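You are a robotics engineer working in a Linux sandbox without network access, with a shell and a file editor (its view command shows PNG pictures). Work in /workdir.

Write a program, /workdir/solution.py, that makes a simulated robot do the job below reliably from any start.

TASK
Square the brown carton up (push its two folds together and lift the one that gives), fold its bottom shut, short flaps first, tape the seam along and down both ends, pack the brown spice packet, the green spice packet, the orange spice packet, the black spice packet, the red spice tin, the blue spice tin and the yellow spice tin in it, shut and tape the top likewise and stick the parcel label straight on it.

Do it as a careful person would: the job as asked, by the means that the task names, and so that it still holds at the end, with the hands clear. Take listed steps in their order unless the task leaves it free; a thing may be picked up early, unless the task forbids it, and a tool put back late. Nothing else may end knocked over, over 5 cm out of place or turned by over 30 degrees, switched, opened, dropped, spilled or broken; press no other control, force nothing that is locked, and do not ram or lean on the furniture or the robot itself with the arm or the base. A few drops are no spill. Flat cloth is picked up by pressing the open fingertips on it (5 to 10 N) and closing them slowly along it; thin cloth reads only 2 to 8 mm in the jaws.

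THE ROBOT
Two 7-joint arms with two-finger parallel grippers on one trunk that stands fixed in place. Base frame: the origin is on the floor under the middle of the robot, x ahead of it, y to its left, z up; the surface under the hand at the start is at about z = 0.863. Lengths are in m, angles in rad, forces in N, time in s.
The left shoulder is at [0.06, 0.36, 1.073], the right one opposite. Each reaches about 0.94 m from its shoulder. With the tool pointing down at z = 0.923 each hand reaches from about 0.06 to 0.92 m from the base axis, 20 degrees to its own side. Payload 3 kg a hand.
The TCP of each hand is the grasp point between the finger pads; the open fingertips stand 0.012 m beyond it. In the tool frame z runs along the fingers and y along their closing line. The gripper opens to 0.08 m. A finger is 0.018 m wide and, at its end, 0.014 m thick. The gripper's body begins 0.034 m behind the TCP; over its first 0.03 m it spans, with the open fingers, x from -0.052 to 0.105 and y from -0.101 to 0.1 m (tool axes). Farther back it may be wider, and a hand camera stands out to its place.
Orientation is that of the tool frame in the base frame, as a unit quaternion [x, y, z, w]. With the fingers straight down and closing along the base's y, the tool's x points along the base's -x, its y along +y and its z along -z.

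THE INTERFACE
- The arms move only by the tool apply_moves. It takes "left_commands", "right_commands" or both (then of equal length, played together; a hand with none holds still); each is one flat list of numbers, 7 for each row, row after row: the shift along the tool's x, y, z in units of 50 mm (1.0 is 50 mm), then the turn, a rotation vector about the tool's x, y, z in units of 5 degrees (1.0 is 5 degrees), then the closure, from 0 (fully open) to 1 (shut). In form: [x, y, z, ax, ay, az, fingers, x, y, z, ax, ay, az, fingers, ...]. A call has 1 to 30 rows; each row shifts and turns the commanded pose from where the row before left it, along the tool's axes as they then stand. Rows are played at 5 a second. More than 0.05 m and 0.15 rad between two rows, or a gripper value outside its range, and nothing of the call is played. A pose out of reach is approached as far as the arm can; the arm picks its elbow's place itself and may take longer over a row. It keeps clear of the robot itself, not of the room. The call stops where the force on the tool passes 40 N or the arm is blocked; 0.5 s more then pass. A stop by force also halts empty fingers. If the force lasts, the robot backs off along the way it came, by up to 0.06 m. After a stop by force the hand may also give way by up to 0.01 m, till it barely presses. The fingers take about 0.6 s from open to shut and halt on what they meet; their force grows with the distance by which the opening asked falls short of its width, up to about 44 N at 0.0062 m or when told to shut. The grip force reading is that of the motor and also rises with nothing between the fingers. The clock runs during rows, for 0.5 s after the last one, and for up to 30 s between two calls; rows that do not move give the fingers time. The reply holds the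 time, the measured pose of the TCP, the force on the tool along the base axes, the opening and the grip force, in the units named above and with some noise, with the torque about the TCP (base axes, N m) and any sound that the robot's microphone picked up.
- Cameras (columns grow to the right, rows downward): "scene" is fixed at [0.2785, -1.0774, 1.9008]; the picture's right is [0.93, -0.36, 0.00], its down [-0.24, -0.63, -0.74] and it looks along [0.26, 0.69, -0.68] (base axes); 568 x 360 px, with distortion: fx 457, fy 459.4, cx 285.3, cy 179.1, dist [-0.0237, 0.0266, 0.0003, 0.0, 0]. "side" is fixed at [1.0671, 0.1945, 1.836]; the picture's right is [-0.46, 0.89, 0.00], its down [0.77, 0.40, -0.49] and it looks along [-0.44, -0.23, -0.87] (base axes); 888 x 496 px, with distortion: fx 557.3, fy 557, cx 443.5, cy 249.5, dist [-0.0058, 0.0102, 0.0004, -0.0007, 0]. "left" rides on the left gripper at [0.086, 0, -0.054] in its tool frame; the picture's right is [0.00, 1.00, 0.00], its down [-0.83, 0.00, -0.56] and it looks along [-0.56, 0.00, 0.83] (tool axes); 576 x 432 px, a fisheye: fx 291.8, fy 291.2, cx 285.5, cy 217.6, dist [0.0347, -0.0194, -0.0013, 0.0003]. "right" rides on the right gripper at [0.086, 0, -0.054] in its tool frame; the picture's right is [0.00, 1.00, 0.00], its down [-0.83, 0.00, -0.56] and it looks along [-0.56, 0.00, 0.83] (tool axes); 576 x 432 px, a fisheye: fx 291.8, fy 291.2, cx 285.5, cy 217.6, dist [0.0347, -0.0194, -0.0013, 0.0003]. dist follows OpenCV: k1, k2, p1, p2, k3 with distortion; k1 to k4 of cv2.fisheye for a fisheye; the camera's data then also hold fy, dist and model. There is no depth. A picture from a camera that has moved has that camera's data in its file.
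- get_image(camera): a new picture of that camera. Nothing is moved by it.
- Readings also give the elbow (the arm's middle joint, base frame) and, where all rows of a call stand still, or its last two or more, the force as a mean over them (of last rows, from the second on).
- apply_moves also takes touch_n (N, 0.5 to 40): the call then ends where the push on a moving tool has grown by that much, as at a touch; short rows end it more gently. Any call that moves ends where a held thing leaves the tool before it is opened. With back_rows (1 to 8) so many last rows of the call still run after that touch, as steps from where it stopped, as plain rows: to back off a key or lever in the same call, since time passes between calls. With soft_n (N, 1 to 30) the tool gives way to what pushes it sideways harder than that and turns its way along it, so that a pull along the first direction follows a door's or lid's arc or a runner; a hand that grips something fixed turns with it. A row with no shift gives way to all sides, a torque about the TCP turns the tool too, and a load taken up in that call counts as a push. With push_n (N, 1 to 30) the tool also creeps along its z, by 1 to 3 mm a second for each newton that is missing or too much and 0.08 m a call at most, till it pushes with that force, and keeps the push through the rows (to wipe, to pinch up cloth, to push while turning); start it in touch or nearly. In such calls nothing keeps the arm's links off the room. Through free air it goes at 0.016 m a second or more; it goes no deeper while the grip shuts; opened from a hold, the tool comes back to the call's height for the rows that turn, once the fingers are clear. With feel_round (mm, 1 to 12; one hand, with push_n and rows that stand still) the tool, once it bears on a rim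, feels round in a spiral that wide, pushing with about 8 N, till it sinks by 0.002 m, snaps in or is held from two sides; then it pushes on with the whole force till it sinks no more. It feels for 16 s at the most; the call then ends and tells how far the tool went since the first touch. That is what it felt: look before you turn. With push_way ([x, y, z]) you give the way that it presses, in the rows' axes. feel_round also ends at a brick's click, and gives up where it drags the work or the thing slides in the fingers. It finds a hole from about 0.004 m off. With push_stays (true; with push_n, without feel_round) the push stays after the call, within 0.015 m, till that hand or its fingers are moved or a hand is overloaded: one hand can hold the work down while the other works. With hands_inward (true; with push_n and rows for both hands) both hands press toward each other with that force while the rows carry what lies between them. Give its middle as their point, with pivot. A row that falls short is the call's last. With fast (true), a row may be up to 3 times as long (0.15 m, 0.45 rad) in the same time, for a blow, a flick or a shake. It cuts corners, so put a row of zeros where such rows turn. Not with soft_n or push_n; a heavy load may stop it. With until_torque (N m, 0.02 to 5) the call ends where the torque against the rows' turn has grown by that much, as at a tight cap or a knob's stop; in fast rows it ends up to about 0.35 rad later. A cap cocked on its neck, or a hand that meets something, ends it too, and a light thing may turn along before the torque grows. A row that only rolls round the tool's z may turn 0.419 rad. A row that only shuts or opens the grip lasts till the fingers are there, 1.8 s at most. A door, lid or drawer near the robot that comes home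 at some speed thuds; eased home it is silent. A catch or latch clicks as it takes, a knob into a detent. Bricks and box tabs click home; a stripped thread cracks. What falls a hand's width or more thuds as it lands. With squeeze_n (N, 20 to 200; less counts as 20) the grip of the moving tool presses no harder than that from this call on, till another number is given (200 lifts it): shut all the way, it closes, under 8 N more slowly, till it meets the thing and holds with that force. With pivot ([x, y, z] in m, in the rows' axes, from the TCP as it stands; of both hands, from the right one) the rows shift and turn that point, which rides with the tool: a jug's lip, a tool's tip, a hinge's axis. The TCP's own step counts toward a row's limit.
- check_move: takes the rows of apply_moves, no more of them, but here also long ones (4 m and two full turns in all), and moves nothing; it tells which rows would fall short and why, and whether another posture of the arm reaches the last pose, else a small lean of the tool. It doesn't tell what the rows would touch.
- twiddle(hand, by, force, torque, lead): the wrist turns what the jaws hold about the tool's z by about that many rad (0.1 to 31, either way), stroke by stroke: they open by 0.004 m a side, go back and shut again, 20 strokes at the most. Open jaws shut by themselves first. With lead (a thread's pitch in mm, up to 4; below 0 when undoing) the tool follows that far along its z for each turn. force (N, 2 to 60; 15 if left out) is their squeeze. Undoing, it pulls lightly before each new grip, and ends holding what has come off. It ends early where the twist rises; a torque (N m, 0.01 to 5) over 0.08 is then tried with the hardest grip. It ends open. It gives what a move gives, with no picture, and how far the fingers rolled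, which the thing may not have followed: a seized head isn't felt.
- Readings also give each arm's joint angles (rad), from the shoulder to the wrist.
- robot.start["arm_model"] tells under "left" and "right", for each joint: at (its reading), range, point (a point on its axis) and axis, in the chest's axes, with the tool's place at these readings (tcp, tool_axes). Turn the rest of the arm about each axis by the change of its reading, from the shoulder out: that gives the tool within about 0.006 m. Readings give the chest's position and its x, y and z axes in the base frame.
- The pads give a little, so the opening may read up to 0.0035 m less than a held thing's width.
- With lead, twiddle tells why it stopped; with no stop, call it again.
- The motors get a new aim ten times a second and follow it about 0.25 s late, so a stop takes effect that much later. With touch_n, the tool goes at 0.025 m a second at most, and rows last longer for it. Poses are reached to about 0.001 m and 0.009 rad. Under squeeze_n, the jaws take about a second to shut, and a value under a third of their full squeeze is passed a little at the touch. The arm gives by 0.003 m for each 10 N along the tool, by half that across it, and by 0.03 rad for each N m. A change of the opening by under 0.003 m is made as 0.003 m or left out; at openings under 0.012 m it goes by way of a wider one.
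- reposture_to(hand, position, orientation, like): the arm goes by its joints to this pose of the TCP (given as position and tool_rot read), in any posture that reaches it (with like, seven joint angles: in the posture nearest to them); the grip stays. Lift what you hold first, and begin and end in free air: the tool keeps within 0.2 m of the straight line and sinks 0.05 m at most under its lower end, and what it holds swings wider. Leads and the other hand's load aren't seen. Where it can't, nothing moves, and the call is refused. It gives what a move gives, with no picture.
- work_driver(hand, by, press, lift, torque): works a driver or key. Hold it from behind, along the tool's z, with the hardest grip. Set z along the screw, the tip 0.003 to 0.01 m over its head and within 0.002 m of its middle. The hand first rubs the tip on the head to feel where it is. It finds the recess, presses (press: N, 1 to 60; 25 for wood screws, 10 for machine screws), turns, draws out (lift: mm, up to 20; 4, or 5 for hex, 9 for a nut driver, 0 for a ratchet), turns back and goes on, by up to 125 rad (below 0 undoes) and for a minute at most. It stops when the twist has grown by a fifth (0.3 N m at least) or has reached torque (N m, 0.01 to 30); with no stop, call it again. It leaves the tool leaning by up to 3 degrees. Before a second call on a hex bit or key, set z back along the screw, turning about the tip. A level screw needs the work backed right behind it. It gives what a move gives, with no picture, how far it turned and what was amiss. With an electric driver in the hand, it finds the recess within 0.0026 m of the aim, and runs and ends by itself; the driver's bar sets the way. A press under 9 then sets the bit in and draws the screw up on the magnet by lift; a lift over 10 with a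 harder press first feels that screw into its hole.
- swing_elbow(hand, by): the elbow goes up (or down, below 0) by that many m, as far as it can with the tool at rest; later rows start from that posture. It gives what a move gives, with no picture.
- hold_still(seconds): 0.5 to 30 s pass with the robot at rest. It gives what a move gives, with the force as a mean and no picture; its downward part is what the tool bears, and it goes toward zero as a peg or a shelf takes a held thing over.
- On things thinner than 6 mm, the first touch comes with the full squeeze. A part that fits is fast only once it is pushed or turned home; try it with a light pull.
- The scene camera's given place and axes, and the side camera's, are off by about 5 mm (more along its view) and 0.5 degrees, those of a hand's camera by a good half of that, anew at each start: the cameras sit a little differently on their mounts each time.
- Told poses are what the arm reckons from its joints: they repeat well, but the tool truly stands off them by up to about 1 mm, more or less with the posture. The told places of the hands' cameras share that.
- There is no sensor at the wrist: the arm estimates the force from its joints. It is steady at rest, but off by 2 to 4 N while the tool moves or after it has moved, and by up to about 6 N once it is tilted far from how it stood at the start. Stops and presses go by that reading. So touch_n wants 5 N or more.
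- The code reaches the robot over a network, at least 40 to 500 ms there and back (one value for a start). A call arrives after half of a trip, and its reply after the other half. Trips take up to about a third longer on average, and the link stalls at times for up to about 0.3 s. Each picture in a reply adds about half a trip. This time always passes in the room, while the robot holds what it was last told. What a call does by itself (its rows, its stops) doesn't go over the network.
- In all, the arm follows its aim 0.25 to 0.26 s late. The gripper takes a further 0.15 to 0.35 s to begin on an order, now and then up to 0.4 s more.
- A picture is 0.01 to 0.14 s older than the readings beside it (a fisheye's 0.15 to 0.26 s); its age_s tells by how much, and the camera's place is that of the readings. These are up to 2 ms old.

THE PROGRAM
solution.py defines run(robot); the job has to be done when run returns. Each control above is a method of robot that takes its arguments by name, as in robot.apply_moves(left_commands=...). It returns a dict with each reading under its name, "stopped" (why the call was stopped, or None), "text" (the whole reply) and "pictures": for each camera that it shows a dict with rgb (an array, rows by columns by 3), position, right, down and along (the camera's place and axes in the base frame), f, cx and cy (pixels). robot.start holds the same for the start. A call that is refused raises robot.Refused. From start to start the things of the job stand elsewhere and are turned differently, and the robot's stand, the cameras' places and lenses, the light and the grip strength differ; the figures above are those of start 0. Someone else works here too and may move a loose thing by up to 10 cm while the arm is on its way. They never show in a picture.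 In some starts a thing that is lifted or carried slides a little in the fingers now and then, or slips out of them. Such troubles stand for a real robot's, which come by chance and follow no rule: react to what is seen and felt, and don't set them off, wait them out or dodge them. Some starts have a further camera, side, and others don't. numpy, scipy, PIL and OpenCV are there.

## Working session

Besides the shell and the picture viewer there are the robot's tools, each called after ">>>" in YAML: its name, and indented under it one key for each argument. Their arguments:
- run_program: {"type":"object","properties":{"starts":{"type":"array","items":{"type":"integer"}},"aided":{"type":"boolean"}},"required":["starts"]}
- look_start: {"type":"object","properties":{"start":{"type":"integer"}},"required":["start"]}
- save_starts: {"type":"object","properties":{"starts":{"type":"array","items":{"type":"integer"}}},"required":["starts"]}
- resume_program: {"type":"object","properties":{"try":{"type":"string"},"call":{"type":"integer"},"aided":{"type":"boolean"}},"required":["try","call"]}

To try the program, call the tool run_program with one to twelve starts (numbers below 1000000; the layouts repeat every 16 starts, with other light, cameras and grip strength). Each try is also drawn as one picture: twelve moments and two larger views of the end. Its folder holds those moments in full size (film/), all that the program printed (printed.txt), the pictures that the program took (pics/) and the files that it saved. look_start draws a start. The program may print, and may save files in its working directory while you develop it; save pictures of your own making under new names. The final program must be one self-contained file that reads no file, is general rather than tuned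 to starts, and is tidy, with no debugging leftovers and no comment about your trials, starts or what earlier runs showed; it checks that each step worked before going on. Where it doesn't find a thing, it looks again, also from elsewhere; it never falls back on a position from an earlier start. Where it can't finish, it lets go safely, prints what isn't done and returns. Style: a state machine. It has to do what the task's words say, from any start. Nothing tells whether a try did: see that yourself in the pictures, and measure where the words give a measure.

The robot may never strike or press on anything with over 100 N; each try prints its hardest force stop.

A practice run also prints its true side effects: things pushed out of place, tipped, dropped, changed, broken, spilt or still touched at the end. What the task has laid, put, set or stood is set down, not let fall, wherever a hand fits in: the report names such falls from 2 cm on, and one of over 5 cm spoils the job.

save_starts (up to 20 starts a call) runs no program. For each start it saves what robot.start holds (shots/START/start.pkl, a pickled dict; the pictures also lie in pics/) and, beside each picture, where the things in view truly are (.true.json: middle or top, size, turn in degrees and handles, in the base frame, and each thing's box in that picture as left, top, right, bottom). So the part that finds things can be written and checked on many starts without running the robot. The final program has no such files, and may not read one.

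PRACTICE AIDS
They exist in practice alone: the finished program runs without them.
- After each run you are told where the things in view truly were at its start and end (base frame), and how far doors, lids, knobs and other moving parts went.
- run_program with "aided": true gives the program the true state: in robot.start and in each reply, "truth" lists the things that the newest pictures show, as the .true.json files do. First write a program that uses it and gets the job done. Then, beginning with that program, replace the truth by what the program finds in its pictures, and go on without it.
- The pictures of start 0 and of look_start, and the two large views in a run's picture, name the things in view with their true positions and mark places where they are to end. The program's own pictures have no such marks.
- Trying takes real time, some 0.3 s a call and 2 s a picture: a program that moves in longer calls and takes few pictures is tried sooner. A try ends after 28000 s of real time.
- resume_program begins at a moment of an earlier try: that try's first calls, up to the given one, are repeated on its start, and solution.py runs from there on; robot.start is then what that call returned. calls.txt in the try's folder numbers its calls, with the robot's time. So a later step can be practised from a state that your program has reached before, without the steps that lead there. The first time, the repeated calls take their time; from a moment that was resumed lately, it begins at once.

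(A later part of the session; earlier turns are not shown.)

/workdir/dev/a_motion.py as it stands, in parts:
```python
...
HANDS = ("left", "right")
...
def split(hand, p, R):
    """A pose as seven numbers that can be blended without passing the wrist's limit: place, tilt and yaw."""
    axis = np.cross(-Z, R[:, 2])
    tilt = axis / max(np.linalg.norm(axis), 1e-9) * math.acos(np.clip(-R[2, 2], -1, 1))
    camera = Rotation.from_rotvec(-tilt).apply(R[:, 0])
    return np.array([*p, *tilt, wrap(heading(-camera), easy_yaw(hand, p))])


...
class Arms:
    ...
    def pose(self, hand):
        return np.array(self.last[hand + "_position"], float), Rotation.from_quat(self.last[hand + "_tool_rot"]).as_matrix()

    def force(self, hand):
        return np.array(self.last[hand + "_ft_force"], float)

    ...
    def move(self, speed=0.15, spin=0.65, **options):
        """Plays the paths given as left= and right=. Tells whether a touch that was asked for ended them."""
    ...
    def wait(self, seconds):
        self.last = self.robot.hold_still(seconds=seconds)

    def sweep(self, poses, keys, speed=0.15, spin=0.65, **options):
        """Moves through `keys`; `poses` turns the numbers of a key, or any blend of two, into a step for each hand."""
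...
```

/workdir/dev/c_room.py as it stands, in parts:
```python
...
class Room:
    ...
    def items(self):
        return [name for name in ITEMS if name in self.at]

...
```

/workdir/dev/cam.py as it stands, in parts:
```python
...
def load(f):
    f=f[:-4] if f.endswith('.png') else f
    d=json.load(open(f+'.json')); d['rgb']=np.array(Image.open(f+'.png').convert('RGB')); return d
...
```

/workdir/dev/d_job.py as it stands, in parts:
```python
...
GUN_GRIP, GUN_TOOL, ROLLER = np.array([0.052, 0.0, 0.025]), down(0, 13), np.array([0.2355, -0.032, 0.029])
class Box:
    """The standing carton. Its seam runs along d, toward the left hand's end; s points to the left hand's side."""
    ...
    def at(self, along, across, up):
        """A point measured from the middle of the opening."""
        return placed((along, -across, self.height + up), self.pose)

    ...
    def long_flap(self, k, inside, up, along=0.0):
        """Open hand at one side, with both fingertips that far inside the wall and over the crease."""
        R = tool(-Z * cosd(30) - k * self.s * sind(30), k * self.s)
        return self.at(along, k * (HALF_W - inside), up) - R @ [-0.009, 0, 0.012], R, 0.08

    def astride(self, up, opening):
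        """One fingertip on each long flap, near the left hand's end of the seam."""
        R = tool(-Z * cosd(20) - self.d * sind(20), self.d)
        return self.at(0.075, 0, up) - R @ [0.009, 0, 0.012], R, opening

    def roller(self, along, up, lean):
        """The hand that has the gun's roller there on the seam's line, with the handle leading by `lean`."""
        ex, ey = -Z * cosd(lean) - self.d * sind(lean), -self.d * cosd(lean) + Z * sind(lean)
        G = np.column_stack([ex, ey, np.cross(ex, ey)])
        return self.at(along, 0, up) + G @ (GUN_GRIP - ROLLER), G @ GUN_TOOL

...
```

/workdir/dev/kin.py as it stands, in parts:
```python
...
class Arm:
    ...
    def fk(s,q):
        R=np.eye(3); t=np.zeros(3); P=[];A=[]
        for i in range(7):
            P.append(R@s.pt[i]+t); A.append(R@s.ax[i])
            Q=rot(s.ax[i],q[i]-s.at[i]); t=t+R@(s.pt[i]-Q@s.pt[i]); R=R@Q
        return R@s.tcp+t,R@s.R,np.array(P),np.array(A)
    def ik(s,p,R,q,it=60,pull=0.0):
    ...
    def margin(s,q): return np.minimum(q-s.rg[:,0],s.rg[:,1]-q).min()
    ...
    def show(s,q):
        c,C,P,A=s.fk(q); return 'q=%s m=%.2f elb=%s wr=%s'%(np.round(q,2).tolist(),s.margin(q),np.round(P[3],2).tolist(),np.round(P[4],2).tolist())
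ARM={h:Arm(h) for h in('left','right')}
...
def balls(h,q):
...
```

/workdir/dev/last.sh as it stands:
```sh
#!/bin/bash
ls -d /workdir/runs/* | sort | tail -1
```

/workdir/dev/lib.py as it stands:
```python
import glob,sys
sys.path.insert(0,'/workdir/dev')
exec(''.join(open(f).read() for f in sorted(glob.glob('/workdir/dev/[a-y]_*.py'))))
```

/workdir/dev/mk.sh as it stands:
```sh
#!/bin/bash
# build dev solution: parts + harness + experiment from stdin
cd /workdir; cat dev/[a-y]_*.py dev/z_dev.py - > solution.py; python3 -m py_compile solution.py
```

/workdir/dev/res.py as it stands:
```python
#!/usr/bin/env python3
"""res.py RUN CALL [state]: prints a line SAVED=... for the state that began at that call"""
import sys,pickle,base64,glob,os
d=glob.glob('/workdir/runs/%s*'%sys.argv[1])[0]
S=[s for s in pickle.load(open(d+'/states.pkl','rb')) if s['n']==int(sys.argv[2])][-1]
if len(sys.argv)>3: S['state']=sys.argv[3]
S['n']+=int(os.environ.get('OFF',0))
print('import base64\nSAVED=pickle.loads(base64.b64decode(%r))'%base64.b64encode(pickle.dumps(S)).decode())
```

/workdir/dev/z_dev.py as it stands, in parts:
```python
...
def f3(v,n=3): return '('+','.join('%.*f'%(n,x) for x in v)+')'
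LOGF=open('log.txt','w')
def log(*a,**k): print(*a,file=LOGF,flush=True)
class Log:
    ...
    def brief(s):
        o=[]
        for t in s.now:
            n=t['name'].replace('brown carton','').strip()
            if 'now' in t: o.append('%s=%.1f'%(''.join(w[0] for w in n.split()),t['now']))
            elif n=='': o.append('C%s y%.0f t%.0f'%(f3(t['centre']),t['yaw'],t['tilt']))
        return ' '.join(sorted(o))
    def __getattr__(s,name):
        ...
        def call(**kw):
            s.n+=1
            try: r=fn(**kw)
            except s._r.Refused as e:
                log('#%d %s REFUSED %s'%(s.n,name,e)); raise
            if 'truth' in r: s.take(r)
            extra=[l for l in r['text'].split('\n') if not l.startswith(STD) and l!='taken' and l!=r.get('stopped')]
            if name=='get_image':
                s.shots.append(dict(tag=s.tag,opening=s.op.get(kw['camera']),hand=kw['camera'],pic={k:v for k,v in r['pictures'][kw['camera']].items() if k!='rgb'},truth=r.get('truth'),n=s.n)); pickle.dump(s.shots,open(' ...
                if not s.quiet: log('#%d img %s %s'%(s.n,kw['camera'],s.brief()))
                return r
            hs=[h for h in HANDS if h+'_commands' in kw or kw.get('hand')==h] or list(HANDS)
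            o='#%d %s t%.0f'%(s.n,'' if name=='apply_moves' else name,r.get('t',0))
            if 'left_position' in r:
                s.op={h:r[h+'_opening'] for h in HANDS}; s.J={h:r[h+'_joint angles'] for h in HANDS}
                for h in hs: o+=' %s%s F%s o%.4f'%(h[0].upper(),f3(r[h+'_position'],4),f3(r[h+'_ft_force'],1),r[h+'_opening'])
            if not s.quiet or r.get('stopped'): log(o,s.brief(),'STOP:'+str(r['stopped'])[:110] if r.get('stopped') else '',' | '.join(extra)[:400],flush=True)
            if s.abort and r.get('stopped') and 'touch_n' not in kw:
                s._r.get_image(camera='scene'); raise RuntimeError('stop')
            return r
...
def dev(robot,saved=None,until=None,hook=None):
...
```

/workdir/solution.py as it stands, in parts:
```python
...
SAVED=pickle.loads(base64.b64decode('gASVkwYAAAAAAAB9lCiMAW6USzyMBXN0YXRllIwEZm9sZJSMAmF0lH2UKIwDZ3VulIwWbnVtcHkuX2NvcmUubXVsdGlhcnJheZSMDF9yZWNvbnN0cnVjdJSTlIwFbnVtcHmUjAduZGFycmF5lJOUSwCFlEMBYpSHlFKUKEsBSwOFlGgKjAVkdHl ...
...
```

View /workdir/runs/054_start18/film.png

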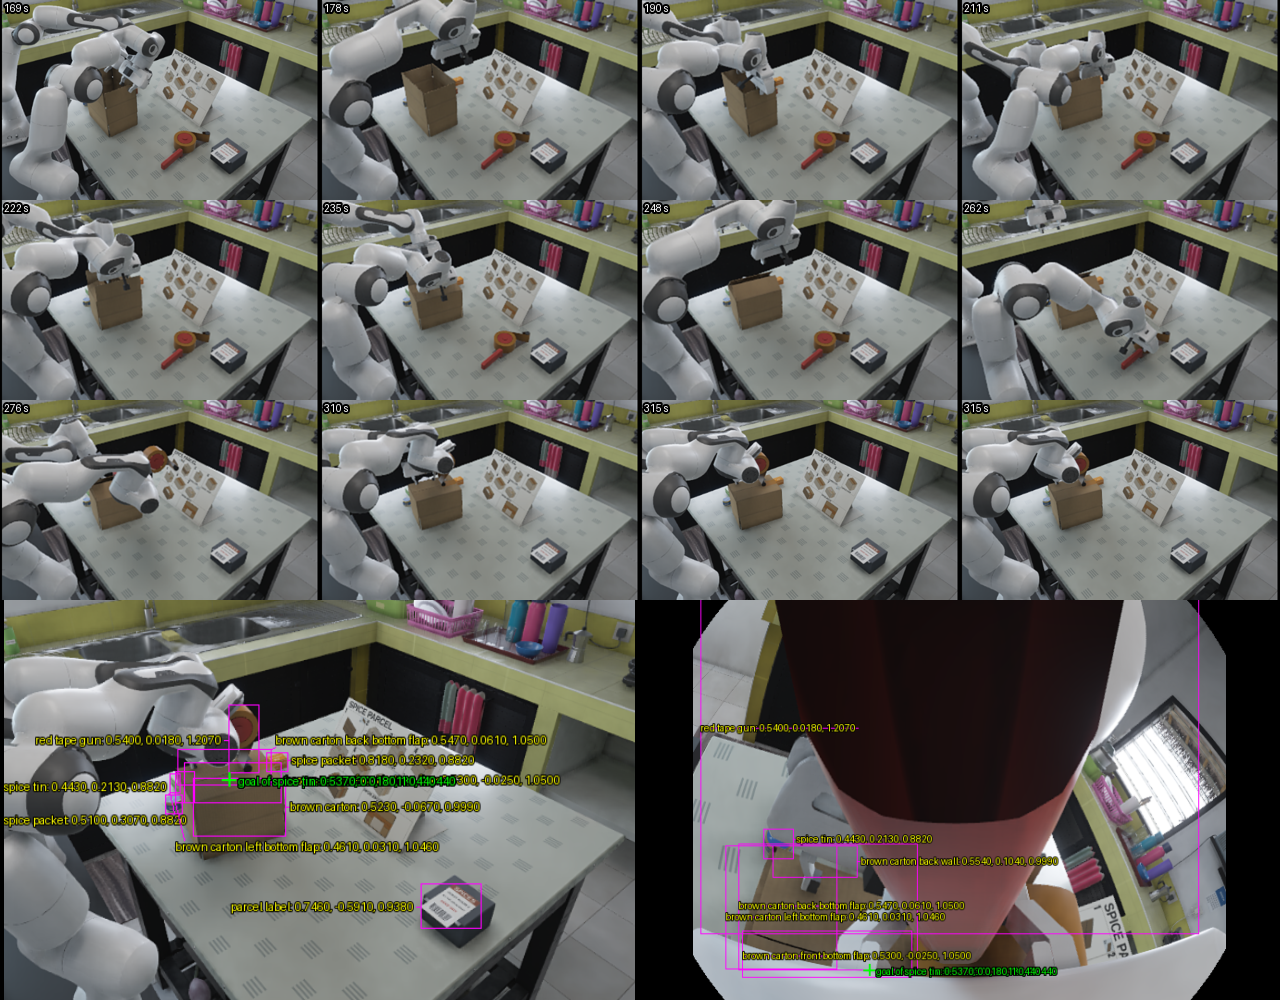

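```bash
cd /workdir; sed -n 36,68p runs/038_start12/log.txt | sed 's/ C(.*  / /' | cut -c1-150; ls runs/054_start18/; sed -n 108,114p runs/054_start18/calls.txt
```

```text
   {'name': 'brown carton right top flap', 'centre': [0.458, 0.033, 0.962], 'pivot': [0.415, 0.04, 0.962], 'now': 90.0}
   {'name': 'brown carton back top flap', 'centre': [0.542, 0.062, 0.966], 'pivot': [0.55, 0.104, 0.966], 'now': 90.3}
   {'name': 'brown carton right wall', 'centre': [0.415, 0.04, 0.915], 'pivot': [0.403, -0.044, 0.915], 'now': 89.2}
   {'name': 'brown carton front top flap', 'centre': [0.529, -0.024, 0.966], 'pivot': [0.521, -0.067, 0.966], 'now': 90.3}
   {'name': 'brown carton right bottom flap', 'centre': [0.458, 0.033, 0.868], 'pivot': [0.415, 0.04, 0.869], 'now': 89.7}
   {'name': 'brown carton back wall', 'centre': [0.55, 0.104, 0.915], 'pivot': [0.431, 0.123, 0.915], 'now': 90.8}
#24  t594 R(0.5147,-0.3487,0.9412) F(-0.3,2.0,-0.1) o0.0493 
#25  t595 R(0.5142,-0.3487,0.9392) F(-0.1,0.4,0.6) o0.0493 
#26  t596 R(0.5143,-0.3489,0.8889) F(-1.0,0.1,-1.0) o0.0493 
#27  t598 R(0.5147,-0.3484,0.8892) F(-2.2,0.9,0.0) o0.0220 
#28  t601 R(0.5143,-0.3474,1.1397) F(-0.7,0.6,-4.5) o0.0220 
#29  t606 R(0.6239,0.0067,1.2676) F(0.2,-3.2,-6.1) o0.0220 
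#30  t609 R(0.7288,-0.0113,1.0815) F(1.4,-3.9,-7.1) o0.0220 
#31  t610 R(0.7302,-0.0128,1.0819) F(0.6,-4.1,-6.4) o0.0220 
#32  t614 R(0.7149,-0.0094,1.1556) F(2.6,-2.7,-5.9) o0.0220 heard: rip, snap, rip
#33  t615 R(0.6076,0.0084,1.1674) F(0.5,-4.3,-6.0) o0.0220 
#34  t616 R(0.6076,0.0093,1.1681) F(2.1,-2.7,-6.6) o0.0220 
#35  t618 R(0.6074,0.0095,1.1671) F(2.5,-2.7,-4.1) o0.0220 
#36  t619 R(0.6076,0.0097,1.1669) F(2.1,-1.7,0.5) o0.0220 heard: rip
#37  t621 R(0.5410,0.0211,1.1667) F(2.6,-3.5,-0.8) o0.0220 heard: rip
#38  t625 L(0.5163,0.0866,0.9826) F(0.3,-2.5,6.2) o0.0794 
#39  t628 L(0.5164,0.0866,0.9824) F(-5.1,-2.2,18.0) o0.0794 
#40  t630 R(0.4459,0.0374,1.1137) F(3.5,-1.4,-4.9) o0.0220 
#41  t631 R(0.4459,0.0373,1.1137) F(1.3,-3.3,-5.8) o0.0220 
#42  t633 R(0.4462,0.0374,1.1121) F(1.7,-2.7,-1.6) o0.0220 
#43  t634 R(0.4464,0.0374,1.1100) F(0.3,-3.1,0.7) o0.0220 
#44  t635 R(0.4463,0.0374,1.1099) F(0.3,-3.1,0.8) o0.0220 
#45  t639 R(0.2888,0.0652,1.1093) F(1.6,-3.6,0.4) o0.0220 heard: rip, rip, rip
#46  t642 R(0.2604,0.0697,1.0882) F(0.6,-2.9,-6.1) o0.0220 
#47  t644 R(0.2730,0.0680,1.0319) F(-3.7,-3.9,-5.3) o0.0220 heard: rip, snap, rip
#48  t648 R(0.2440,0.0732,1.1563) F(0.5,-4.1,-6.7) o0.0220 heard: snap
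#49  t654 R(0.5128,-0.3455,0.9599) F(-0.5,1.8,-1.8) o0.0220 
#50  t655 R(0.5148,-0.3476,0.9199) F(-0.8,1.0,-6.2) o0.0220 
calls.txt
film
film.png
log.txt
pics
printed.txt
shots.pkl
solution.py
states.pkl
108 301.6 s apply_moves
109 304.1 s apply_moves
110 309.7 s apply_moves
111 312.3 s apply_moves
112 314.3 s apply_moves
113 314.7 s get_image
```

```bash
cd /workdir; (OFF=25 dev/res.py 054 86; cat <<'E'
def run(robot):
    def hook(j,r):
        def tape():
            arms=j.arms; box=Box((0.539,0.017,169.082),0.187); arms.aim={h:arms.pose(h) for h in HANDS}; arms.told_opening={'left':0.08,'right':0}
            log(r.start['text'])
            up=0.0115
            for i in range(3): arms.wait(1)
            arms.aim['right']=box.roller(-0.045,up,22)
            try:
                for lean in (26,34,42,50,56):
                    arms.move(right=[box.roller(-0.045,up+0.002,lean)]); log('  L',arms.last['left_position'],arms.force('left'),arms.last['left_torque'])
            except Trouble: pass
            log(arms.last['text']); r.get_image(camera='left')
            raise Halt
        j.tape=tape
    dev(robot,SAVED,hook=hook)
E
) | dev/mk.sh
```

```text
(no output)
```

>>> resume_program:
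  try: "054_start18"
  call: 111
  aided: true

```text
start 18: the program ran to its end; ended at 328 s after 10 calls; force stops 0; side effects: parcel back bottom is still touched; parcel gun is still touched; picture: runs/055_start18/film.png
truly, at the start (base frame, m): brown carton middle [0.689, -0.019, 0.865], turned -90.0 degrees; spice packet middle [0.726, 0.163, 0.882], turned -81.0 degrees; brown carton inside top [0.644, -0.019, 0.951], turned -90.0 degrees; spice packet middle [0.905, 0.153, 0.882], turned -33.0 degrees; spice packet middle [0.818, 0.232, 0.882], turned -5.0 degrees; spice packet middle [0.631, 0.359, 0.882], turned -154.0 degrees; spice tin middle [0.589, 0.224, 0.882], turned 125.0 degrees; spice tin middle [0.443, 0.213, 0.882], turned -155.0 degrees; spice tin middle [0.667, 0.278, 0.882], turned -15.0 degrees; parcel label middle [0.746, -0.591, 0.938], turned -89.0 degrees; brown carton back bottom flap middle [0.596, -0.19, 0.875], turned to 0.0 degrees (shut 90.0, open 0.0); brown carton right bottom flap middle [0.601, -0.225, 0.868], turned to -0.0 degrees (shut 90.0, open 0.0); brown carton front bottom flap middle [0.595, -0.02, 0.865], turned to 0.0 degrees (shut 90.0, open 0.0); brown carton left bottom flap middle [0.598, 0.015, 0.872], turned to 0.0 degrees (shut 90.0, open 0.0); brown carton back wall middle [0.69, -0.189, 0.875], turned to 178.0 degrees (shut 90.0, open 0.0); brown carton left wall middle [0.688, 0.016, 0.872], turned to 2.0 degrees (shut 90.0, open 0.0)
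truly, at the end (base frame, m): brown carton middle [0.522, -0.067, 0.999], turned -10.0 degrees; spice packet middle [0.726, 0.163, 0.882], turned -81.0 degrees; brown carton inside top [0.537, 0.018, 1.044], turned -10.0 degrees; spice packet middle [0.51, 0.307, 0.882], turned -90.0 degrees; spice packet middle [0.818, 0.232, 0.882], turned -5.0 degrees; spice packet middle [0.631, 0.359, 0.882], turned -154.0 degrees; spice tin middle [0.589, 0.224, 0.882], turned 125.0 degrees; spice tin middle [0.443, 0.213, 0.882], turned -155.0 degrees; spice tin middle [0.667, 0.278, 0.882], turned -15.0 degrees; parcel label middle [0.746, -0.591, 0.938], turned -89.0 degrees; brown carton back bottom flap middle [0.547, 0.061, 1.05], turned to 90.3 degrees (shut 90.0, open 0.0); red tape gun middle [0.499, 0.028, 1.187], turned -8.0 degrees; brown carton back wall middle [0.554, 0.104, 0.999], turned to 90.9 degrees (shut 90.0, open 0.0); brown carton left bottom flap middle [0.461, 0.031, 1.046], turned to 90.0 degrees (shut 90.0, open 0.0); brown carton front bottom flap middle [0.53, -0.025, 1.05], turned to 90.3 degrees (shut 90.0, open 0.0); brown carton right bottom flap middle [0.616, 0.005, 1.046], turned to 90.0 degrees (shut 90.0, open 0.0)
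truly, parts that move: brown carton back bottom flap turns from 90 (shut) to 0 (open) degrees: 0 at the start, -1.3 to 90.3 on the way, 90.3 at the end; brown carton right bottom flap turns from 90 (shut) to 0 (open) degrees: -0 at the start, -0.5 to 118.1 on the way, 90 at the end; brown carton front bottom flap turns from 90 (shut) to 0 (open) degrees: 0 at the start, 0 to 90.3 on the way, 90.3 at the end; brown carton left bottom flap turns from 90 (shut) to 0 (open) degrees: 0 at the start, -0.1 to 124 on the way, 90 at the end; brown carton back wall turns from 90 (shut) to 0 (open) degrees: 178 at the start, 90.2 to 178 on the way, 90.9 at the end; brown carton left wall turns from 90 (shut) to 0 (open) degrees: 2 at the start, 2 to 89.8 on the way, 89.2 at the end; brown carton right wall turns from 90 (shut) to 0 (open) degrees: 89.8 at the start, 89.2 to 89.8 on the way, 89.6 at the end; brown carton right top flap turns from 90 (shut) to 0 (open) degrees: -0 at the start, -0 to -0 on the way, -0 at the end
```

```bash
cd /workdir; cat $(dev/last.sh)/log.txt | sed 's/ C(.*  / /' | cut -c1-220
```

```text
#112 hold_still t314 L(0.5207,0.0837,1.0668) F(-3.7,-0.7,16.6) o0.0795 R(0.5455,0.0206,1.2495) F(-0.4,-1.0,2.9) o0.0221 
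t: 313.7
left_position: [0.5207, 0.0837, 1.0668]
left_tool_rot: [0.745, 0.615, -0.201, 0.165]
left_ft_force: [-3.7, -0.7, 16.6]
left_mean force: [-3.74, -0.68, 16.66]
left_still pressing with: 18
left_torque: [0.11, -0.17, -0.08]
left_opening: 0.0795
left_grip_force: 0.0
left_joint angles: [-1.213, -0.688, 1.368, 2.15, 1.204, 1.466, -2.037]
left_elbow: [0.0699, 0.1561, 1.3282]
right_position: [0.5455, 0.0206, 1.2495]
right_tool_rot: [0.515, 0.581, 0.566, -0.275]
right_ft_force: [-0.4, -1.0, 2.9]
right_mean force: [-0.31, -1.08, 3.0]
right_torque: [-0.01, -0.22, -0.25]
right_opening: 0.0221
right_grip_force: 21.2
right_joint angles: [0.489, -0.169, 0.052, 2.143, 1.71, 0.747, 0.806]
right_elbow: [0.0831, -0.3429, 1.398]
chest position: [-0.0005, 0.0, 1.0729]
chest axes: [[1.0, 0.0, 0.0004], [0.0, 1.0, 0.0], [-0.0004, 0.0, 1.0]]
#113 hold_still t316 L(0.5207,0.0837,1.0668) F(-3.7,-0.6,16.8) o0.0795 R(0.5455,0.0206,1.2495) F(-0.3,-1.0,3.0) o0.0221 
#114 hold_still t318 L(0.5207,0.0837,1.0668) F(-3.7,-0.6,16.7) o0.0795 R(0.5455,0.0206,1.2495) F(-0.4,-1.1,3.0) o0.0221 
#115 hold_still t320 L(0.5207,0.0837,1.0668) F(-3.7,-0.6,16.7) o0.0795 R(0.5455,0.0206,1.2495) F(-0.5,-1.2,3.0) o0.0221 
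#116  t322 R(0.5340,0.0235,1.2466) F(-0.5,-3.3,-3.3) o0.0221 
  L [0.5207, 0.0839, 1.0668] [-4.6 -0.6 17.2] [0.1, -0.2, -0.07]
#117  t323 R(0.5104,0.0279,1.2392) F(-0.7,-2.6,-2.6) o0.0221 
  L [0.5208, 0.0839, 1.0668] [-3.9 -0.2 16.5] [0.1, -0.17, -0.11]
#118  t324 R(0.4876,0.0312,1.2269) F(0.0,-5.4,-1.8) o0.0221 the left forearm leant on something, up to 8 N
  L [0.521, 0.0844, 1.0668] [-4.  -0.8 17.1] [0.11, -0.21, -0.12]
#119  t326 R(0.4666,0.0360,1.2119) F(-0.9,-1.9,-3.4) o0.0221 the left forearm leant on something, up to 6 N
  L [0.5209, 0.0844, 1.0668] [-4.1 -0.8 19.3] [0.11, -0.22, -0.07]
#120  t327 R(0.4531,0.0383,1.1986) F(0.2,-2.2,-3.3) o0.0221 
  L [0.5209, 0.0842, 1.0668] [-3.9 -0.4 19.5] [0.12, -0.19, -0.03]
t: 326.9
left_position: [0.5209, 0.0842, 1.0668]
left_tool_rot: [0.745, 0.615, -0.201, 0.165]
left_ft_force: [-3.9, -0.4, 19.5]
left_still pressing with: 18
left_torque: [0.12, -0.19, -0.03]
left_opening: 0.0795
left_grip_force: 0.2
left_joint angles: [-1.211, -0.686, 1.368, 2.15, 1.203, 1.464, -2.037]
left_elbow: [0.0699, 0.1561, 1.3282]
right_position: [0.4531, 0.0383, 1.1986]
right_tool_rot: [0.35, 0.664, 0.657, -0.068]
right_ft_force: [0.2, -2.2, -3.3]
right_torque: [-0.06, 0.3, 0.06]
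right_opening: 0.0221
right_grip_force: 21.1
right_joint angles: [0.522, -0.333, 0.195, 2.409, 2.208, 0.62, -0.143]
right_elbow: [0.029, -0.3589, 1.3981]
right joints allow a turn about the tool's z of: [2.269, -4.538]
chest position: [-0.0004, 0.0, 1.0729]
chest axes: [[1.0, 0.0, 0.0003], [0.0, 1.0, 0.0001], [-0.0003, -0.0001, 1.0]]
#121 img left C(0.522,-0.067,0.999) y-10 t90 bbf=90.3 bw=90.9 fbf=90.3 lbf=90.0 rbf=90.0
== end @121
```

```bash
cd /workdir; cat dev/kin.py; python3 - <<'E'
import pickle,json
s=pickle.load(open('/workdir/shots/0/start.pkl','rb'))
print(json.dumps(s['arm_model']['left'])[:1500])
E
grep -h " J \[" runs/03*/log.txt | tail -12 | cut -c1-200
```

```text
import pickle,numpy as np,math
from scipy.spatial.transform import Rotation as Ro
_s=pickle.load(open('/workdir/shots/12/start.pkl','rb'))
CH=np.array(_s['chest position'])
def rot(a,t):
    x,y,z=a; c,s=math.cos(t),math.sin(t); C=1-c
    return np.array([[c+x*x*C,x*y*C-z*s,x*z*C+y*s],[y*x*C+z*s,c+y*y*C,y*z*C-x*s],[z*x*C-y*s,z*y*C+x*s,c+z*z*C]])
class Arm:
    def __init__(s,h):
        m=_s['arm_model'][h]; s.at=np.array(m['at']); s.ax=np.array(m['axis']); s.ax/=np.linalg.norm(s.ax,axis=1)[:,None]
        s.pt=np.array(m['point'])+CH; s.tcp=np.array(m['tcp'])+CH; s.R=Ro.from_matrix(np.array(m['tool_axes']).T).as_matrix(); s.rg=np.array(m['range']); s.h=h
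    def fk(s,q):
        R=np.eye(3); t=np.zeros(3); P=[];A=[]
        for i in range(7):
            P.append(R@s.pt[i]+t); A.append(R@s.ax[i])
            Q=rot(s.ax[i],q[i]-s.at[i]); t=t+R@(s.pt[i]-Q@s.pt[i]); R=R@Q
        return R@s.tcp+t,R@s.R,np.array(P),np.array(A)
    def ik(s,p,R,q,it=60,pull=0.0):
        q=np.array(q,float); mid=s.rg.mean(1); half=(s.rg[:,1]-s.rg[:,0])/2
        for k in range(it):
            c,C,P,A=s.fk(q); e=np.r_[p-c,0.3*Ro.from_matrix(R@C.T).as_rotvec()]
            if np.linalg.norm(e)<2e-4 and (pull==0 or k>10): return q,True
            J=np.r_[np.cross(A,c-P).T,0.3*A.T]; Ji=J.T@np.linalg.inv(J@J.T+1e-4*np.eye(6))
            d=Ji@e
            if pull and k<10:
                u=(q-mid)/half; d+=(np.eye(7)-Ji@J)@(-pull*u**7)
            m=np.abs(d).max(); q=np.clip(q+d*min(1,0.4/max(m,1e-9)),s.rg[:,0],s.rg[:,1])
        return q,np.linalg.norm(e)<1e-3
    def margin(s,q): return np.minimum(q-s.rg[:,0],s.rg[:,1]-q).min()
    def sols(s,p,R,n=40,seed=0):
        g=np.random.default_rng(seed); o=[]
        for _ in range(n):
            q,ok=s.ik(p,R,g.uniform(s.rg[:,0],s.rg[:,1]),pull=0.3)
            if ok: o.append(q)
        return sorted(o,key=lambda q:-s.margin(q))
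    def show(s,q):
        c,C,P,A=s.fk(q); return 'q=%s m=%.2f elb=%s wr=%s'%(np.round(q,2).tolist(),s.margin(q),np.round(P[3],2).tolist(),np.round(P[4],2).tolist())
ARM={h:Arm(h) for h in('left','right')}
def follow(h,poses,q,pull=0.2):
    a=ARM[h]; o=[]
    for p,R in poses:
        q,ok=a.ik(np.array(p,float),R,q,pull=pull); o.append((q,ok))
    return o
def balls(h,q):
    "spheres (centre, radius) covering the arm"
    c,C,P,A=ARM[h].fk(q); o=[]
    def seg(p,q,r,n): o.extend((p+(q-p)*t,r) for t in np.linspace(0,1,n))
    seg(P[1]-[0,0,0.25],P[1],0.07,3); seg(P[1],P[2],0.065,5); seg(P[2],P[3],0.065,2)
    f=P[4]-A[4]*np.dot(P[4]-P[3],A[4]); seg(P[3],f,0.062,2); seg(f,P[4],0.058,7)
    w=c-0.207*C[:,2]; seg(P[4],w,0.058,2); seg(w-0.04*C[:,2],c-0.12*C[:,2],0.047,4)
    seg(c+C@[0,-0.075,-0.068],c+C@[0,0.075,-0.068],0.033,5); o.append((c+C@[0.09,0,-0.066],0.026)); o.append((c+C@[-0.04,0,-0.063],0.024)); o.append((c+C@[0,0,-0.01],0.02))
    return np.array([x[0] for x in o]),np.array([x[1] for x in o])
def gap(a,b): return (np.linalg.norm(a[0][:,None]-b[0][None],axis=2)-a[1][:,None]-b[1][None]).min()
{"at": [-0.0548, -0.23248, -0.01658, 2.07816, -0.00384, 1.29573, -0.07016], "range": [[-2.86234, 2.86234], [-1.72788, 1.72788], [-2.86234, 2.86234], [0.10472, 3.03687], [-2.86234, 2.86234], [-0.57596, 3.12414], [-3.64774, 2.07694]], "point": [[0.06, 0.36, 0.0], [0.06, 0.36, 0.0], [-0.0127, 0.356, 0.3075], [0.0674, 0.3618, 0.3265], [0.4584, 0.3895, 0.3017], [0.4584, 0.3895, 0.3017], [0.5462, 0.3956, 0.1947]], "axis": [[0.0, 0.0, -1.0], [-0.0548, 0.9985, 0.0], [0.2301, 0.0126, -0.9731], [-0.0709, 0.9975, -0.0038], [-0.9601, -0.0672, 0.2714], [-0.0698, 0.9976, -0.0001], [-0.0002, 0.0001, 1.0]], "slides": [false, false, false, false, false, false, false], "tcp": [0.5462, 0.3956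, 0.0947], "tool_axes": [[-1.0, 0.0004, -0.0002], [0.0004, 1.0, -0.0001], [0.0002, -0.0001, -1.0]]}
   J [0.068, -0.12, 0.194, 1.988, 0.028, 1.274, 1.677] [-0.024, -0.23, 0.412, 2.086, 0.099, 1.265, 2.065]
   J [0.204, -0.311, 0.093, 2.201, 0.03, 1.246, 0.279] [0.199, 0.267, 0.103, 1.658, 1.443, 1.838, -0.358]
   J [-0.002, -0.321, 0.276, 2.201, 0.091, 1.25, 1.801] [0.197, 0.267, 0.103, 1.658, 1.443, 1.838, -0.36]
   J [0.384, -0.311, -0.066, 2.203, -0.026, 1.244, -1.25] [0.197, 0.267, 0.103, 1.658, 1.443, 1.838, -0.36]
   J [0.578, -0.321, -0.239, 2.201, -0.082, 1.248, -2.77] [0.197, 0.267, 0.103, 1.658, 1.443, 1.838, -0.36]
   J [0.618, 0.63, 0.176, 1.543, -0.017, 1.614, -1.419] [-0.389, -0.403, 0.342, 2.129, 0.134, 1.396, -0.103]
   J [0.934, 0.44, -0.18, 1.854, 0.117, 1.066, -1.517] [-0.387, -0.401, 0.342, 2.129, 0.133, 1.396, -0.101]
   J [1.079, 0.429, -0.328, 1.934, 0.187, 0.719, -1.571] [-0.386, -0.401, 0.34, 2.129, 0.133, 1.396, -0.101]
   J [0.937, 0.641, -0.319, 1.559, 0.168, 1.625, 1.489] [-0.386, -0.401, 0.34, 2.129, 0.133, 1.396, -0.101]
   J [0.771, 0.428, -0.098, 1.871, 0.059, 1.058, 1.574] [-0.384, -0.403, 0.339, 2.131, 0.133, 1.396, -0.101]
   J [0.78, 0.401, -0.101, 1.953, 0.056, 0.705, 1.573] [-0.382, -0.401, 0.339, 2.131, 0.133, 1.396, -0.099]
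   J [0.834, 0.34, -0.159, 1.95, 0.065, 0.859, 1.576] [-0.382, -0.403, 0.337, 2.131, 0.131, 1.396, -0.099]
```

```bash
cd /workdir; python3 - <<'E'
import re
s=open('dev/z_dev.py').read()
s=s.replace("""s.op={h:r[h+'_opening'] for h in HANDS}; s.J={h:r[h+'_joint angles'] for h in HANDS}""","""s.op={h:r[h+'_opening'] for h in HANDS}; s.J={h:r[h+'_joint angles'] for h in HANDS}
                print(json.dumps(dict(n=s.n,tag=s.tag,**{k:np.asarray(v).tolist() for k,v in r.items() if k.startswith(('left_','right_'))})),file=JF,flush=True)""")
s=s.replace("LOGF=open('log.txt','w')","LOGF=open('log.txt','w'); JF=open('readings.txt','w')")
open('dev/z_dev.py','w').write(s)
E
cat > v/t7.py <<'E'
exec(open('/workdir/dev/lib.py').read())
import kin
A=kin.ARM['left']
def family(p,R,q0):
    o=[]
    for sgn in (-1,1):
        q,_=A.ik(p,R,q0)
        for i in range(40):
            c,C,P,Ax=A.fk(q); J=np.r_[np.cross(Ax,c-P).T,Ax.T]; n=np.linalg.svd(J)[2][-1]
            if i==0: n=n*np.sign(n[4])*sgn
            elif n@last<0: n=-n
            last=n; q,ok=A.ik(p,R,q+0.15*n)
            if not ok or A.margin(q)<0.02: break
            if i%3==0: o.append((sgn*i,q))
    return [q for _,q in sorted(o,key=lambda x:x[0])]
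def gunpts(box):
    o=[]
    for al,up,le in [(-0.045,0.012,l) for l in (22,35,45,56)]+[(a,0.012,56) for a in np.linspace(-0.045,0.143,8)]+[(0.135,-0.06,56),(0.16,0.06,56),(0.15,0.1,70)]:
        p,R=box.roller(al,up,le); G=R@GUN_TOOL.T
        o+=[p+G@(np.array(x)-GUN_GRIP) for x in ((-0.067,0,0.015),(0,0,0.015),(0.13,0.08,0.003),(0.08,0.027,0.003))]
    return np.array(o)
for H in (0.187,0.103):
    box=Box((0.539,0.017,169.1),H); G=gunpts(box)
    for nm,(p,R) in (('astride',box.astride(0,0.04)[:2]),('side',box.long_flap(1,0.04,0.005,0.03)[:2])):
        print(H,nm)
        for q in family(p,R,[-1.213,-0.688,1.368,2.15,1.204,1.466,-2.037] if nm=='side' else [0.3,-0.3,0,2.2,0,1.3,0]):
            b,r=kin.balls('left',q); print('  ',A.show(q),'gun %.3f'%(np.linalg.norm(b[:22,None]-G[None],axis=2)-r[:22,None]).min() if nm=='side' else '')
E
python3 v/t7.py
```

```text
0.187 astride
   q=[2.47, -1.53, -1.15, 2.28, -1.61, 1.8, 1.37] m=0.20 elb=[0.35, 0.5, 1.12] wr=[0.4, 0.13, 1.25] 
   q=[2.35, -1.24, -1.22, 2.28, -1.44, 1.53, 1.36] m=0.48 elb=[0.32, 0.51, 1.2] wr=[0.4, 0.13, 1.25] 
   q=[2.24, -0.96, -1.26, 2.29, -1.26, 1.27, 1.31] m=0.63 elb=[0.27, 0.5, 1.28] wr=[0.4, 0.13, 1.25] 
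   q=[2.1, -0.68, -1.25, 2.31, -1.05, 1.04, 1.22] m=0.72 elb=[0.22, 0.47, 1.34] wr=[0.39, 0.13, 1.25] 
   q=[1.92, -0.45, -1.14, 2.34, -0.83, 0.85, 1.09] m=0.70 elb=[0.17, 0.43, 1.37] wr=[0.38, 0.13, 1.24] 
   q=[1.67, -0.3, -0.93, 2.36, -0.63, 0.75, 0.96] m=0.67 elb=[0.13, 0.4, 1.39] wr=[0.37, 0.12, 1.24] 
   q=[1.37, -0.23, -0.65, 2.38, -0.49, 0.7, 0.87] m=0.66 elb=[0.11, 0.38, 1.4] wr=[0.36, 0.12, 1.24] 
   q=[1.07, -0.19, -0.35, 2.39, -0.39, 0.67, 0.79] m=0.65 elb=[0.09, 0.36, 1.4] wr=[0.36, 0.12, 1.24] 
   q=[0.76, -0.18, -0.05, 2.39, -0.3, 0.65, 0.73] m=0.65 elb=[0.08, 0.35, 1.4] wr=[0.35, 0.11, 1.24] 
   q=[0.45, -0.19, 0.26, 2.4, -0.21, 0.63, 0.66] m=0.64 elb=[0.07, 0.33, 1.4] wr=[0.35, 0.11, 1.24] 
   q=[0.24, -0.21, 0.46, 2.4, -0.13, 0.63, 0.61] m=0.64 elb=[0.06, 0.32, 1.4] wr=[0.34, 0.11, 1.23] 
   q=[-0.05, -0.25, 0.75, 2.4, 0.0, 0.62, 0.52] m=0.64 elb=[0.04, 0.3, 1.39] wr=[0.34, 0.1, 1.23] 
   q=[-0.31, -0.34, 1.0, 2.4, 0.2, 0.63, 0.37] m=0.64 elb=[0.02, 0.27, 1.39] wr=[0.33, 0.09, 1.23] 
   q=[-0.51, -0.49, 1.18, 2.38, 0.46, 0.69, 0.19] m=0.66 elb=[-0.01, 0.23, 1.37] wr=[0.32, 0.08, 1.23] 
   q=[-0.65, -0.7, 1.28, 2.35, 0.74, 0.8, 0.0] m=0.68 elb=[-0.04, 0.19, 1.33] wr=[0.32, 0.06, 1.23] 
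   q=[-0.76, -0.95, 1.31, 2.32, 1.0, 0.98, -0.16] m=0.72 elb=[-0.06, 0.13, 1.27] wr=[0.32, 0.05, 1.23] 
   q=[-0.85, -1.23, 1.28, 2.3, 1.21, 1.22, -0.26] m=0.50 elb=[-0.07, 0.09, 1.2] wr=[0.32, 0.04, 1.23] 
   q=[-0.96, -1.52, 1.21, 2.28, 1.4, 1.47, -0.32] m=0.21 elb=[-0.06, 0.06, 1.12] wr=[0.32, 0.03, 1.23] 
0.187 side
   q=[2.01, -0.89, -1.42, 2.24, -0.51, 0.9, -0.91] m=0.80 elb=[0.23, 0.54, 1.28] wr=[0.48, 0.24, 1.21] gun 0.083
   q=[1.95, -0.65, -1.42, 2.26, -0.21, 0.82, -1.13] m=0.78 elb=[0.2, 0.5, 1.33] wr=[0.47, 0.23, 1.22] gun 0.083
   q=[1.88, -0.43, -1.38, 2.26, 0.1, 0.81, -1.35] m=0.78 elb=[0.17, 0.45, 1.37] wr=[0.46, 0.22, 1.23] gun 0.083
   q=[1.73, -0.23, -1.27, 2.25, 0.38, 0.86, -1.55] m=0.79 elb=[0.15, 0.4, 1.39] wr=[0.45, 0.2, 1.24] gun 0.083
   q=[1.45, -0.12, -1.01, 2.23, 0.53, 0.91, -1.65] m=0.80 elb=[0.13, 0.36, 1.39] wr=[0.45, 0.2, 1.24] gun 0.078
   q=[1.13, -0.08, -0.71, 2.23, 0.58, 0.93, -1.68] m=0.81 elb=[0.12, 0.35, 1.39] wr=[0.45, 0.19, 1.25] gun 0.076
   q=[0.81, -0.06, -0.39, 2.23, 0.61, 0.95, -1.7] m=0.81 elb=[0.12, 0.34, 1.39] wr=[0.45, 0.19, 1.25] gun 0.075
   q=[0.49, -0.06, -0.08, 2.22, 0.63, 0.96, -1.72] m=0.81 elb=[0.12, 0.34, 1.39] wr=[0.45, 0.19, 1.25] gun 0.074
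   q=[0.17, -0.06, 0.24, 2.22, 0.65, 0.97, -1.73] m=0.82 elb=[0.12, 0.33, 1.39] wr=[0.45, 0.19, 1.25] gun 0.073
   q=[-0.15, -0.07, 0.55, 2.22, 0.68, 0.98, -1.75] m=0.82 elb=[0.11, 0.32, 1.39] wr=[0.45, 0.19, 1.25] gun 0.072
   q=[-0.47, -0.09, 0.86, 2.22, 0.71, 1.0, -1.77] m=0.82 elb=[0.11, 0.32, 1.39] wr=[0.45, 0.19, 1.25] gun 0.071
   q=[-0.79, -0.15, 1.16, 2.21, 0.78, 1.04, -1.81] m=0.83 elb=[0.1, 0.3, 1.39] wr=[0.45, 0.18, 1.25] gun 0.068
   q=[-1.05, -0.32, 1.36, 2.19, 0.93, 1.16, -1.91] m=0.85 elb=[0.09, 0.25, 1.38] wr=[0.45, 0.18, 1.25] gun 0.052
   q=[-1.18, -0.59, 1.39, 2.16, 1.15, 1.37, -2.01] m=0.87 elb=[0.07, 0.18, 1.34] wr=[0.46, 0.17, 1.26] gun 0.017
   q=[-1.25, -0.79, 1.37, 2.15, 1.28, 1.54, -2.07] m=0.89 elb=[0.07, 0.13, 1.31] wr=[0.46, 0.16, 1.26] gun -0.016
   q=[-1.34, -1.08, 1.3, 2.14, 1.47, 1.8, -2.11] m=0.65 elb=[0.08, 0.08, 1.24] wr=[0.46, 0.16, 1.26] gun -0.041
   q=[-1.43, -1.37, 1.22, 2.14, 1.65, 2.06, -2.11] m=0.36 elb=[0.1, 0.05, 1.17] wr=[0.46, 0.16, 1.26] gun -0.041
   q=[-1.55, -1.63, 1.11, 2.15, 1.86, 2.31, -2.07] m=0.09 elb=[0.13, 0.04, 1.09] wr=[0.46, 0.16, 1.26] gun -0.034
0.103 astride
   q=[2.37, -1.42, -1.37, 2.36, -1.67, 1.55, 1.42] m=0.30 elb=[0.34, 0.52, 1.14] wr=[0.4, 0.13, 1.17] 
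   q=[2.32, -1.12, -1.43, 2.36, -1.5, 1.28, 1.42] m=0.54 elb=[0.31, 0.51, 1.22] wr=[0.4, 0.13, 1.17] 
   q=[2.27, -0.81, -1.48, 2.37, -1.32, 1.01, 1.38] m=0.59 elb=[0.27, 0.48, 1.3] wr=[0.4, 0.13, 1.17] 
   q=[2.23, -0.52, -1.5, 2.39, -1.11, 0.77, 1.29] m=0.64 elb=[0.22, 0.43, 1.35] wr=[0.39, 0.13, 1.17] 
   q=[2.15, -0.27, -1.47, 2.42, -0.85, 0.58, 1.14] m=0.61 elb=[0.17, 0.38, 1.38] wr=[0.38, 0.13, 1.16] 
   q=[1.96, -0.12, -1.29, 2.45, -0.61, 0.48, 0.98] m=0.59 elb=[0.14, 0.34, 1.39] wr=[0.37, 0.12, 1.16] 
   q=[1.67, -0.06, -0.99, 2.46, -0.5, 0.45, 0.91] m=0.58 elb=[0.13, 0.33, 1.39] wr=[0.36, 0.12, 1.16] 
   q=[1.35, -0.05, -0.67, 2.46, -0.46, 0.44, 0.87] m=0.57 elb=[0.12, 0.32, 1.39] wr=[0.36, 0.12, 1.16] 
   q=[1.04, -0.04, -0.35, 2.47, -0.43, 0.44, 0.85] m=0.57 elb=[0.12, 0.32, 1.39] wr=[0.36, 0.12, 1.15] 
   q=[0.72, -0.04, -0.04, 2.47, -0.4, 0.43, 0.83] m=0.57 elb=[0.12, 0.32, 1.39] wr=[0.36, 0.12, 1.15] 
   q=[0.4, -0.04, 0.28, 2.47, -0.38, 0.43, 0.82] m=0.57 elb=[0.11, 0.31, 1.39] wr=[0.36, 0.12, 1.15] 
   q=[0.19, -0.04, 0.49, 2.47, -0.36, 0.42, 0.8] m=0.57 elb=[0.11, 0.31, 1.39] wr=[0.36, 0.12, 1.15] 
   q=[-0.12, -0.06, 0.81, 2.47, -0.31, 0.42, 0.77] m=0.56 elb=[0.11, 0.31, 1.39] wr=[0.35, 0.12, 1.15] 
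   q=[-0.43, -0.09, 1.12, 2.48, -0.22, 0.41, 0.71] m=0.56 elb=[0.1, 0.3, 1.39] wr=[0.35, 0.11, 1.15] 
   q=[-0.65, -0.18, 1.36, 2.48, -0.0, 0.4, 0.55] m=0.55 elb=[0.08, 0.27, 1.39] wr=[0.34, 0.1, 1.15] 
   q=[-0.74, -0.32, 1.48, 2.47, 0.32, 0.42, 0.32] m=0.56 elb=[0.05, 0.24, 1.38] wr=[0.33, 0.09, 1.15] 
   q=[-0.78, -0.49, 1.53, 2.45, 0.65, 0.49, 0.09] m=0.59 elb=[0.01, 0.2, 1.35] wr=[0.32, 0.07, 1.14] 
   q=[-0.81, -0.72, 1.54, 2.41, 0.94, 0.64, -0.11] m=0.63 elb=[-0.02, 0.15, 1.31] wr=[0.32, 0.05, 1.14] 
   q=[-0.83, -0.99, 1.51, 2.38, 1.19, 0.86, -0.24] m=0.66 elb=[-0.05, 0.11, 1.25] wr=[0.32, 0.04, 1.15] 
   q=[-0.87, -1.28, 1.46, 2.36, 1.39, 1.11, -0.31] m=0.45 elb=[-0.07, 0.08, 1.17] wr=[0.32, 0.03, 1.15] 
   q=[-0.91, -1.59, 1.39, 2.36, 1.56, 1.38, -0.33] m=0.14 elb=[-0.07, 0.06, 1.08] wr=[0.32, 0.03, 1.15] 
0.103 side
   q=[-2.23, -0.08, 2.65, 2.28, 0.79, 0.82, -1.89] m=0.21 elb=[0.15, 0.31, 1.38] wr=[0.45, 0.18, 1.17] gun 0.064
   q=[-1.91, -0.1, 2.33, 2.28, 0.82, 0.84, -1.91] m=0.53 elb=[0.15, 0.3, 1.38] wr=[0.45, 0.17, 1.17] gun 0.062
   q=[-1.61, -0.16, 2.02, 2.27, 0.89, 0.89, -1.96] m=0.77 elb=[0.14, 0.28, 1.38] wr=[0.46, 0.17, 1.17] gun 0.060
   q=[-1.4, -0.33, 1.77, 2.25, 1.05, 1.02, -2.04] m=0.78 elb=[0.12, 0.23, 1.37] wr=[0.46, 0.17, 1.18] gun 0.050
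   q=[-1.33, -0.6, 1.62, 2.23, 1.25, 1.25, -2.13] m=0.81 elb=[0.1, 0.16, 1.33] wr=[0.46, 0.16, 1.18] gun 0.017
   q=[-1.33, -0.8, 1.56, 2.22, 1.38, 1.41, -2.17] m=0.81 elb=[0.09, 0.12, 1.29] wr=[0.46, 0.16, 1.18] gun -0.006
   q=[-1.35, -1.1, 1.47, 2.22, 1.56, 1.68, -2.19] m=0.62 elb=[0.08, 0.07, 1.22] wr=[0.46, 0.15, 1.18] gun -0.034
   q=[-1.4, -1.4, 1.38, 2.22, 1.74, 1.94, -2.17] m=0.33 elb=[0.09, 0.04, 1.14] wr=[0.46, 0.16, 1.18] gun -0.041
   q=[-1.47, -1.69, 1.28, 2.24, 1.95, 2.19, -2.11] m=0.04 elb=[0.11, 0.04, 1.06] wr=[0.46, 0.16, 1.18] gun -0.039
```

```bash
cd /workdir
(OFF=16 dev/res.py 054 86; cat <<'E'
def run(robot):
    def hook(j,r):
        def tape():
            arms=j.arms; box=Box((0.5375,0.018,170),0.187); arms.aim={h:arms.pose(h) for h in HANDS}; arms.told_opening={'left':0.04,'right':0}
            r.quiet=True
            def roll(keys, **o): arms.sweep(lambda a,u,l:{"right":box.roller(a,u,l)},keys,**o)
            def rep(tag):
                L=arms.last; g=[t for t in r.now if 'gun' in t['name']]
                p,R=arms.pose('right'); G=R@GUN_TOOL.T; ro=p+G@(ROLLER-GUN_GRIP)-box.at(0,0,0)
                log(tag,'ro %.4f %.4f'%(ro@box.d,ro[2]),'F %.1f %.1f'%(-(np.array(L.get('right_mean force',L['right_ft_force']))-F0)@box.d,L['right_ft_force'][2]),'Tq %.2f'%((np.array(L['right_torque'])-T0)@box.s),'o',L['right_opening'],[l for l in L['text'].split('\n') if 'heard' in l],r.brief()[:30],g and g[0]['centre'])
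            roll([(-0.15,-0.075,-5)]*4); F0=arms.force('right'); T0=np.array(arms.last['right_torque']); r.get_image(camera='left')
            up=-0.075
            for a in (-0.138,-0.135,-0.132,-0.129,-0.126,-0.122,-0.118):
                roll([(a,up,-5)]*4,speed=0.03); rep('in %.3f'%a)
                up+=0.009; roll([(a,up,-5)]*4,speed=0.03); rep('   up')
            roll([(-0.15,up,-5)]*4,speed=0.03); rep('out'); r.get_image(camera='left')
            raise Halt
        j.tape=tape
    dev(robot,SAVED,hook=hook)
E
) | dev/mk.sh
```

```text
(no output)
```

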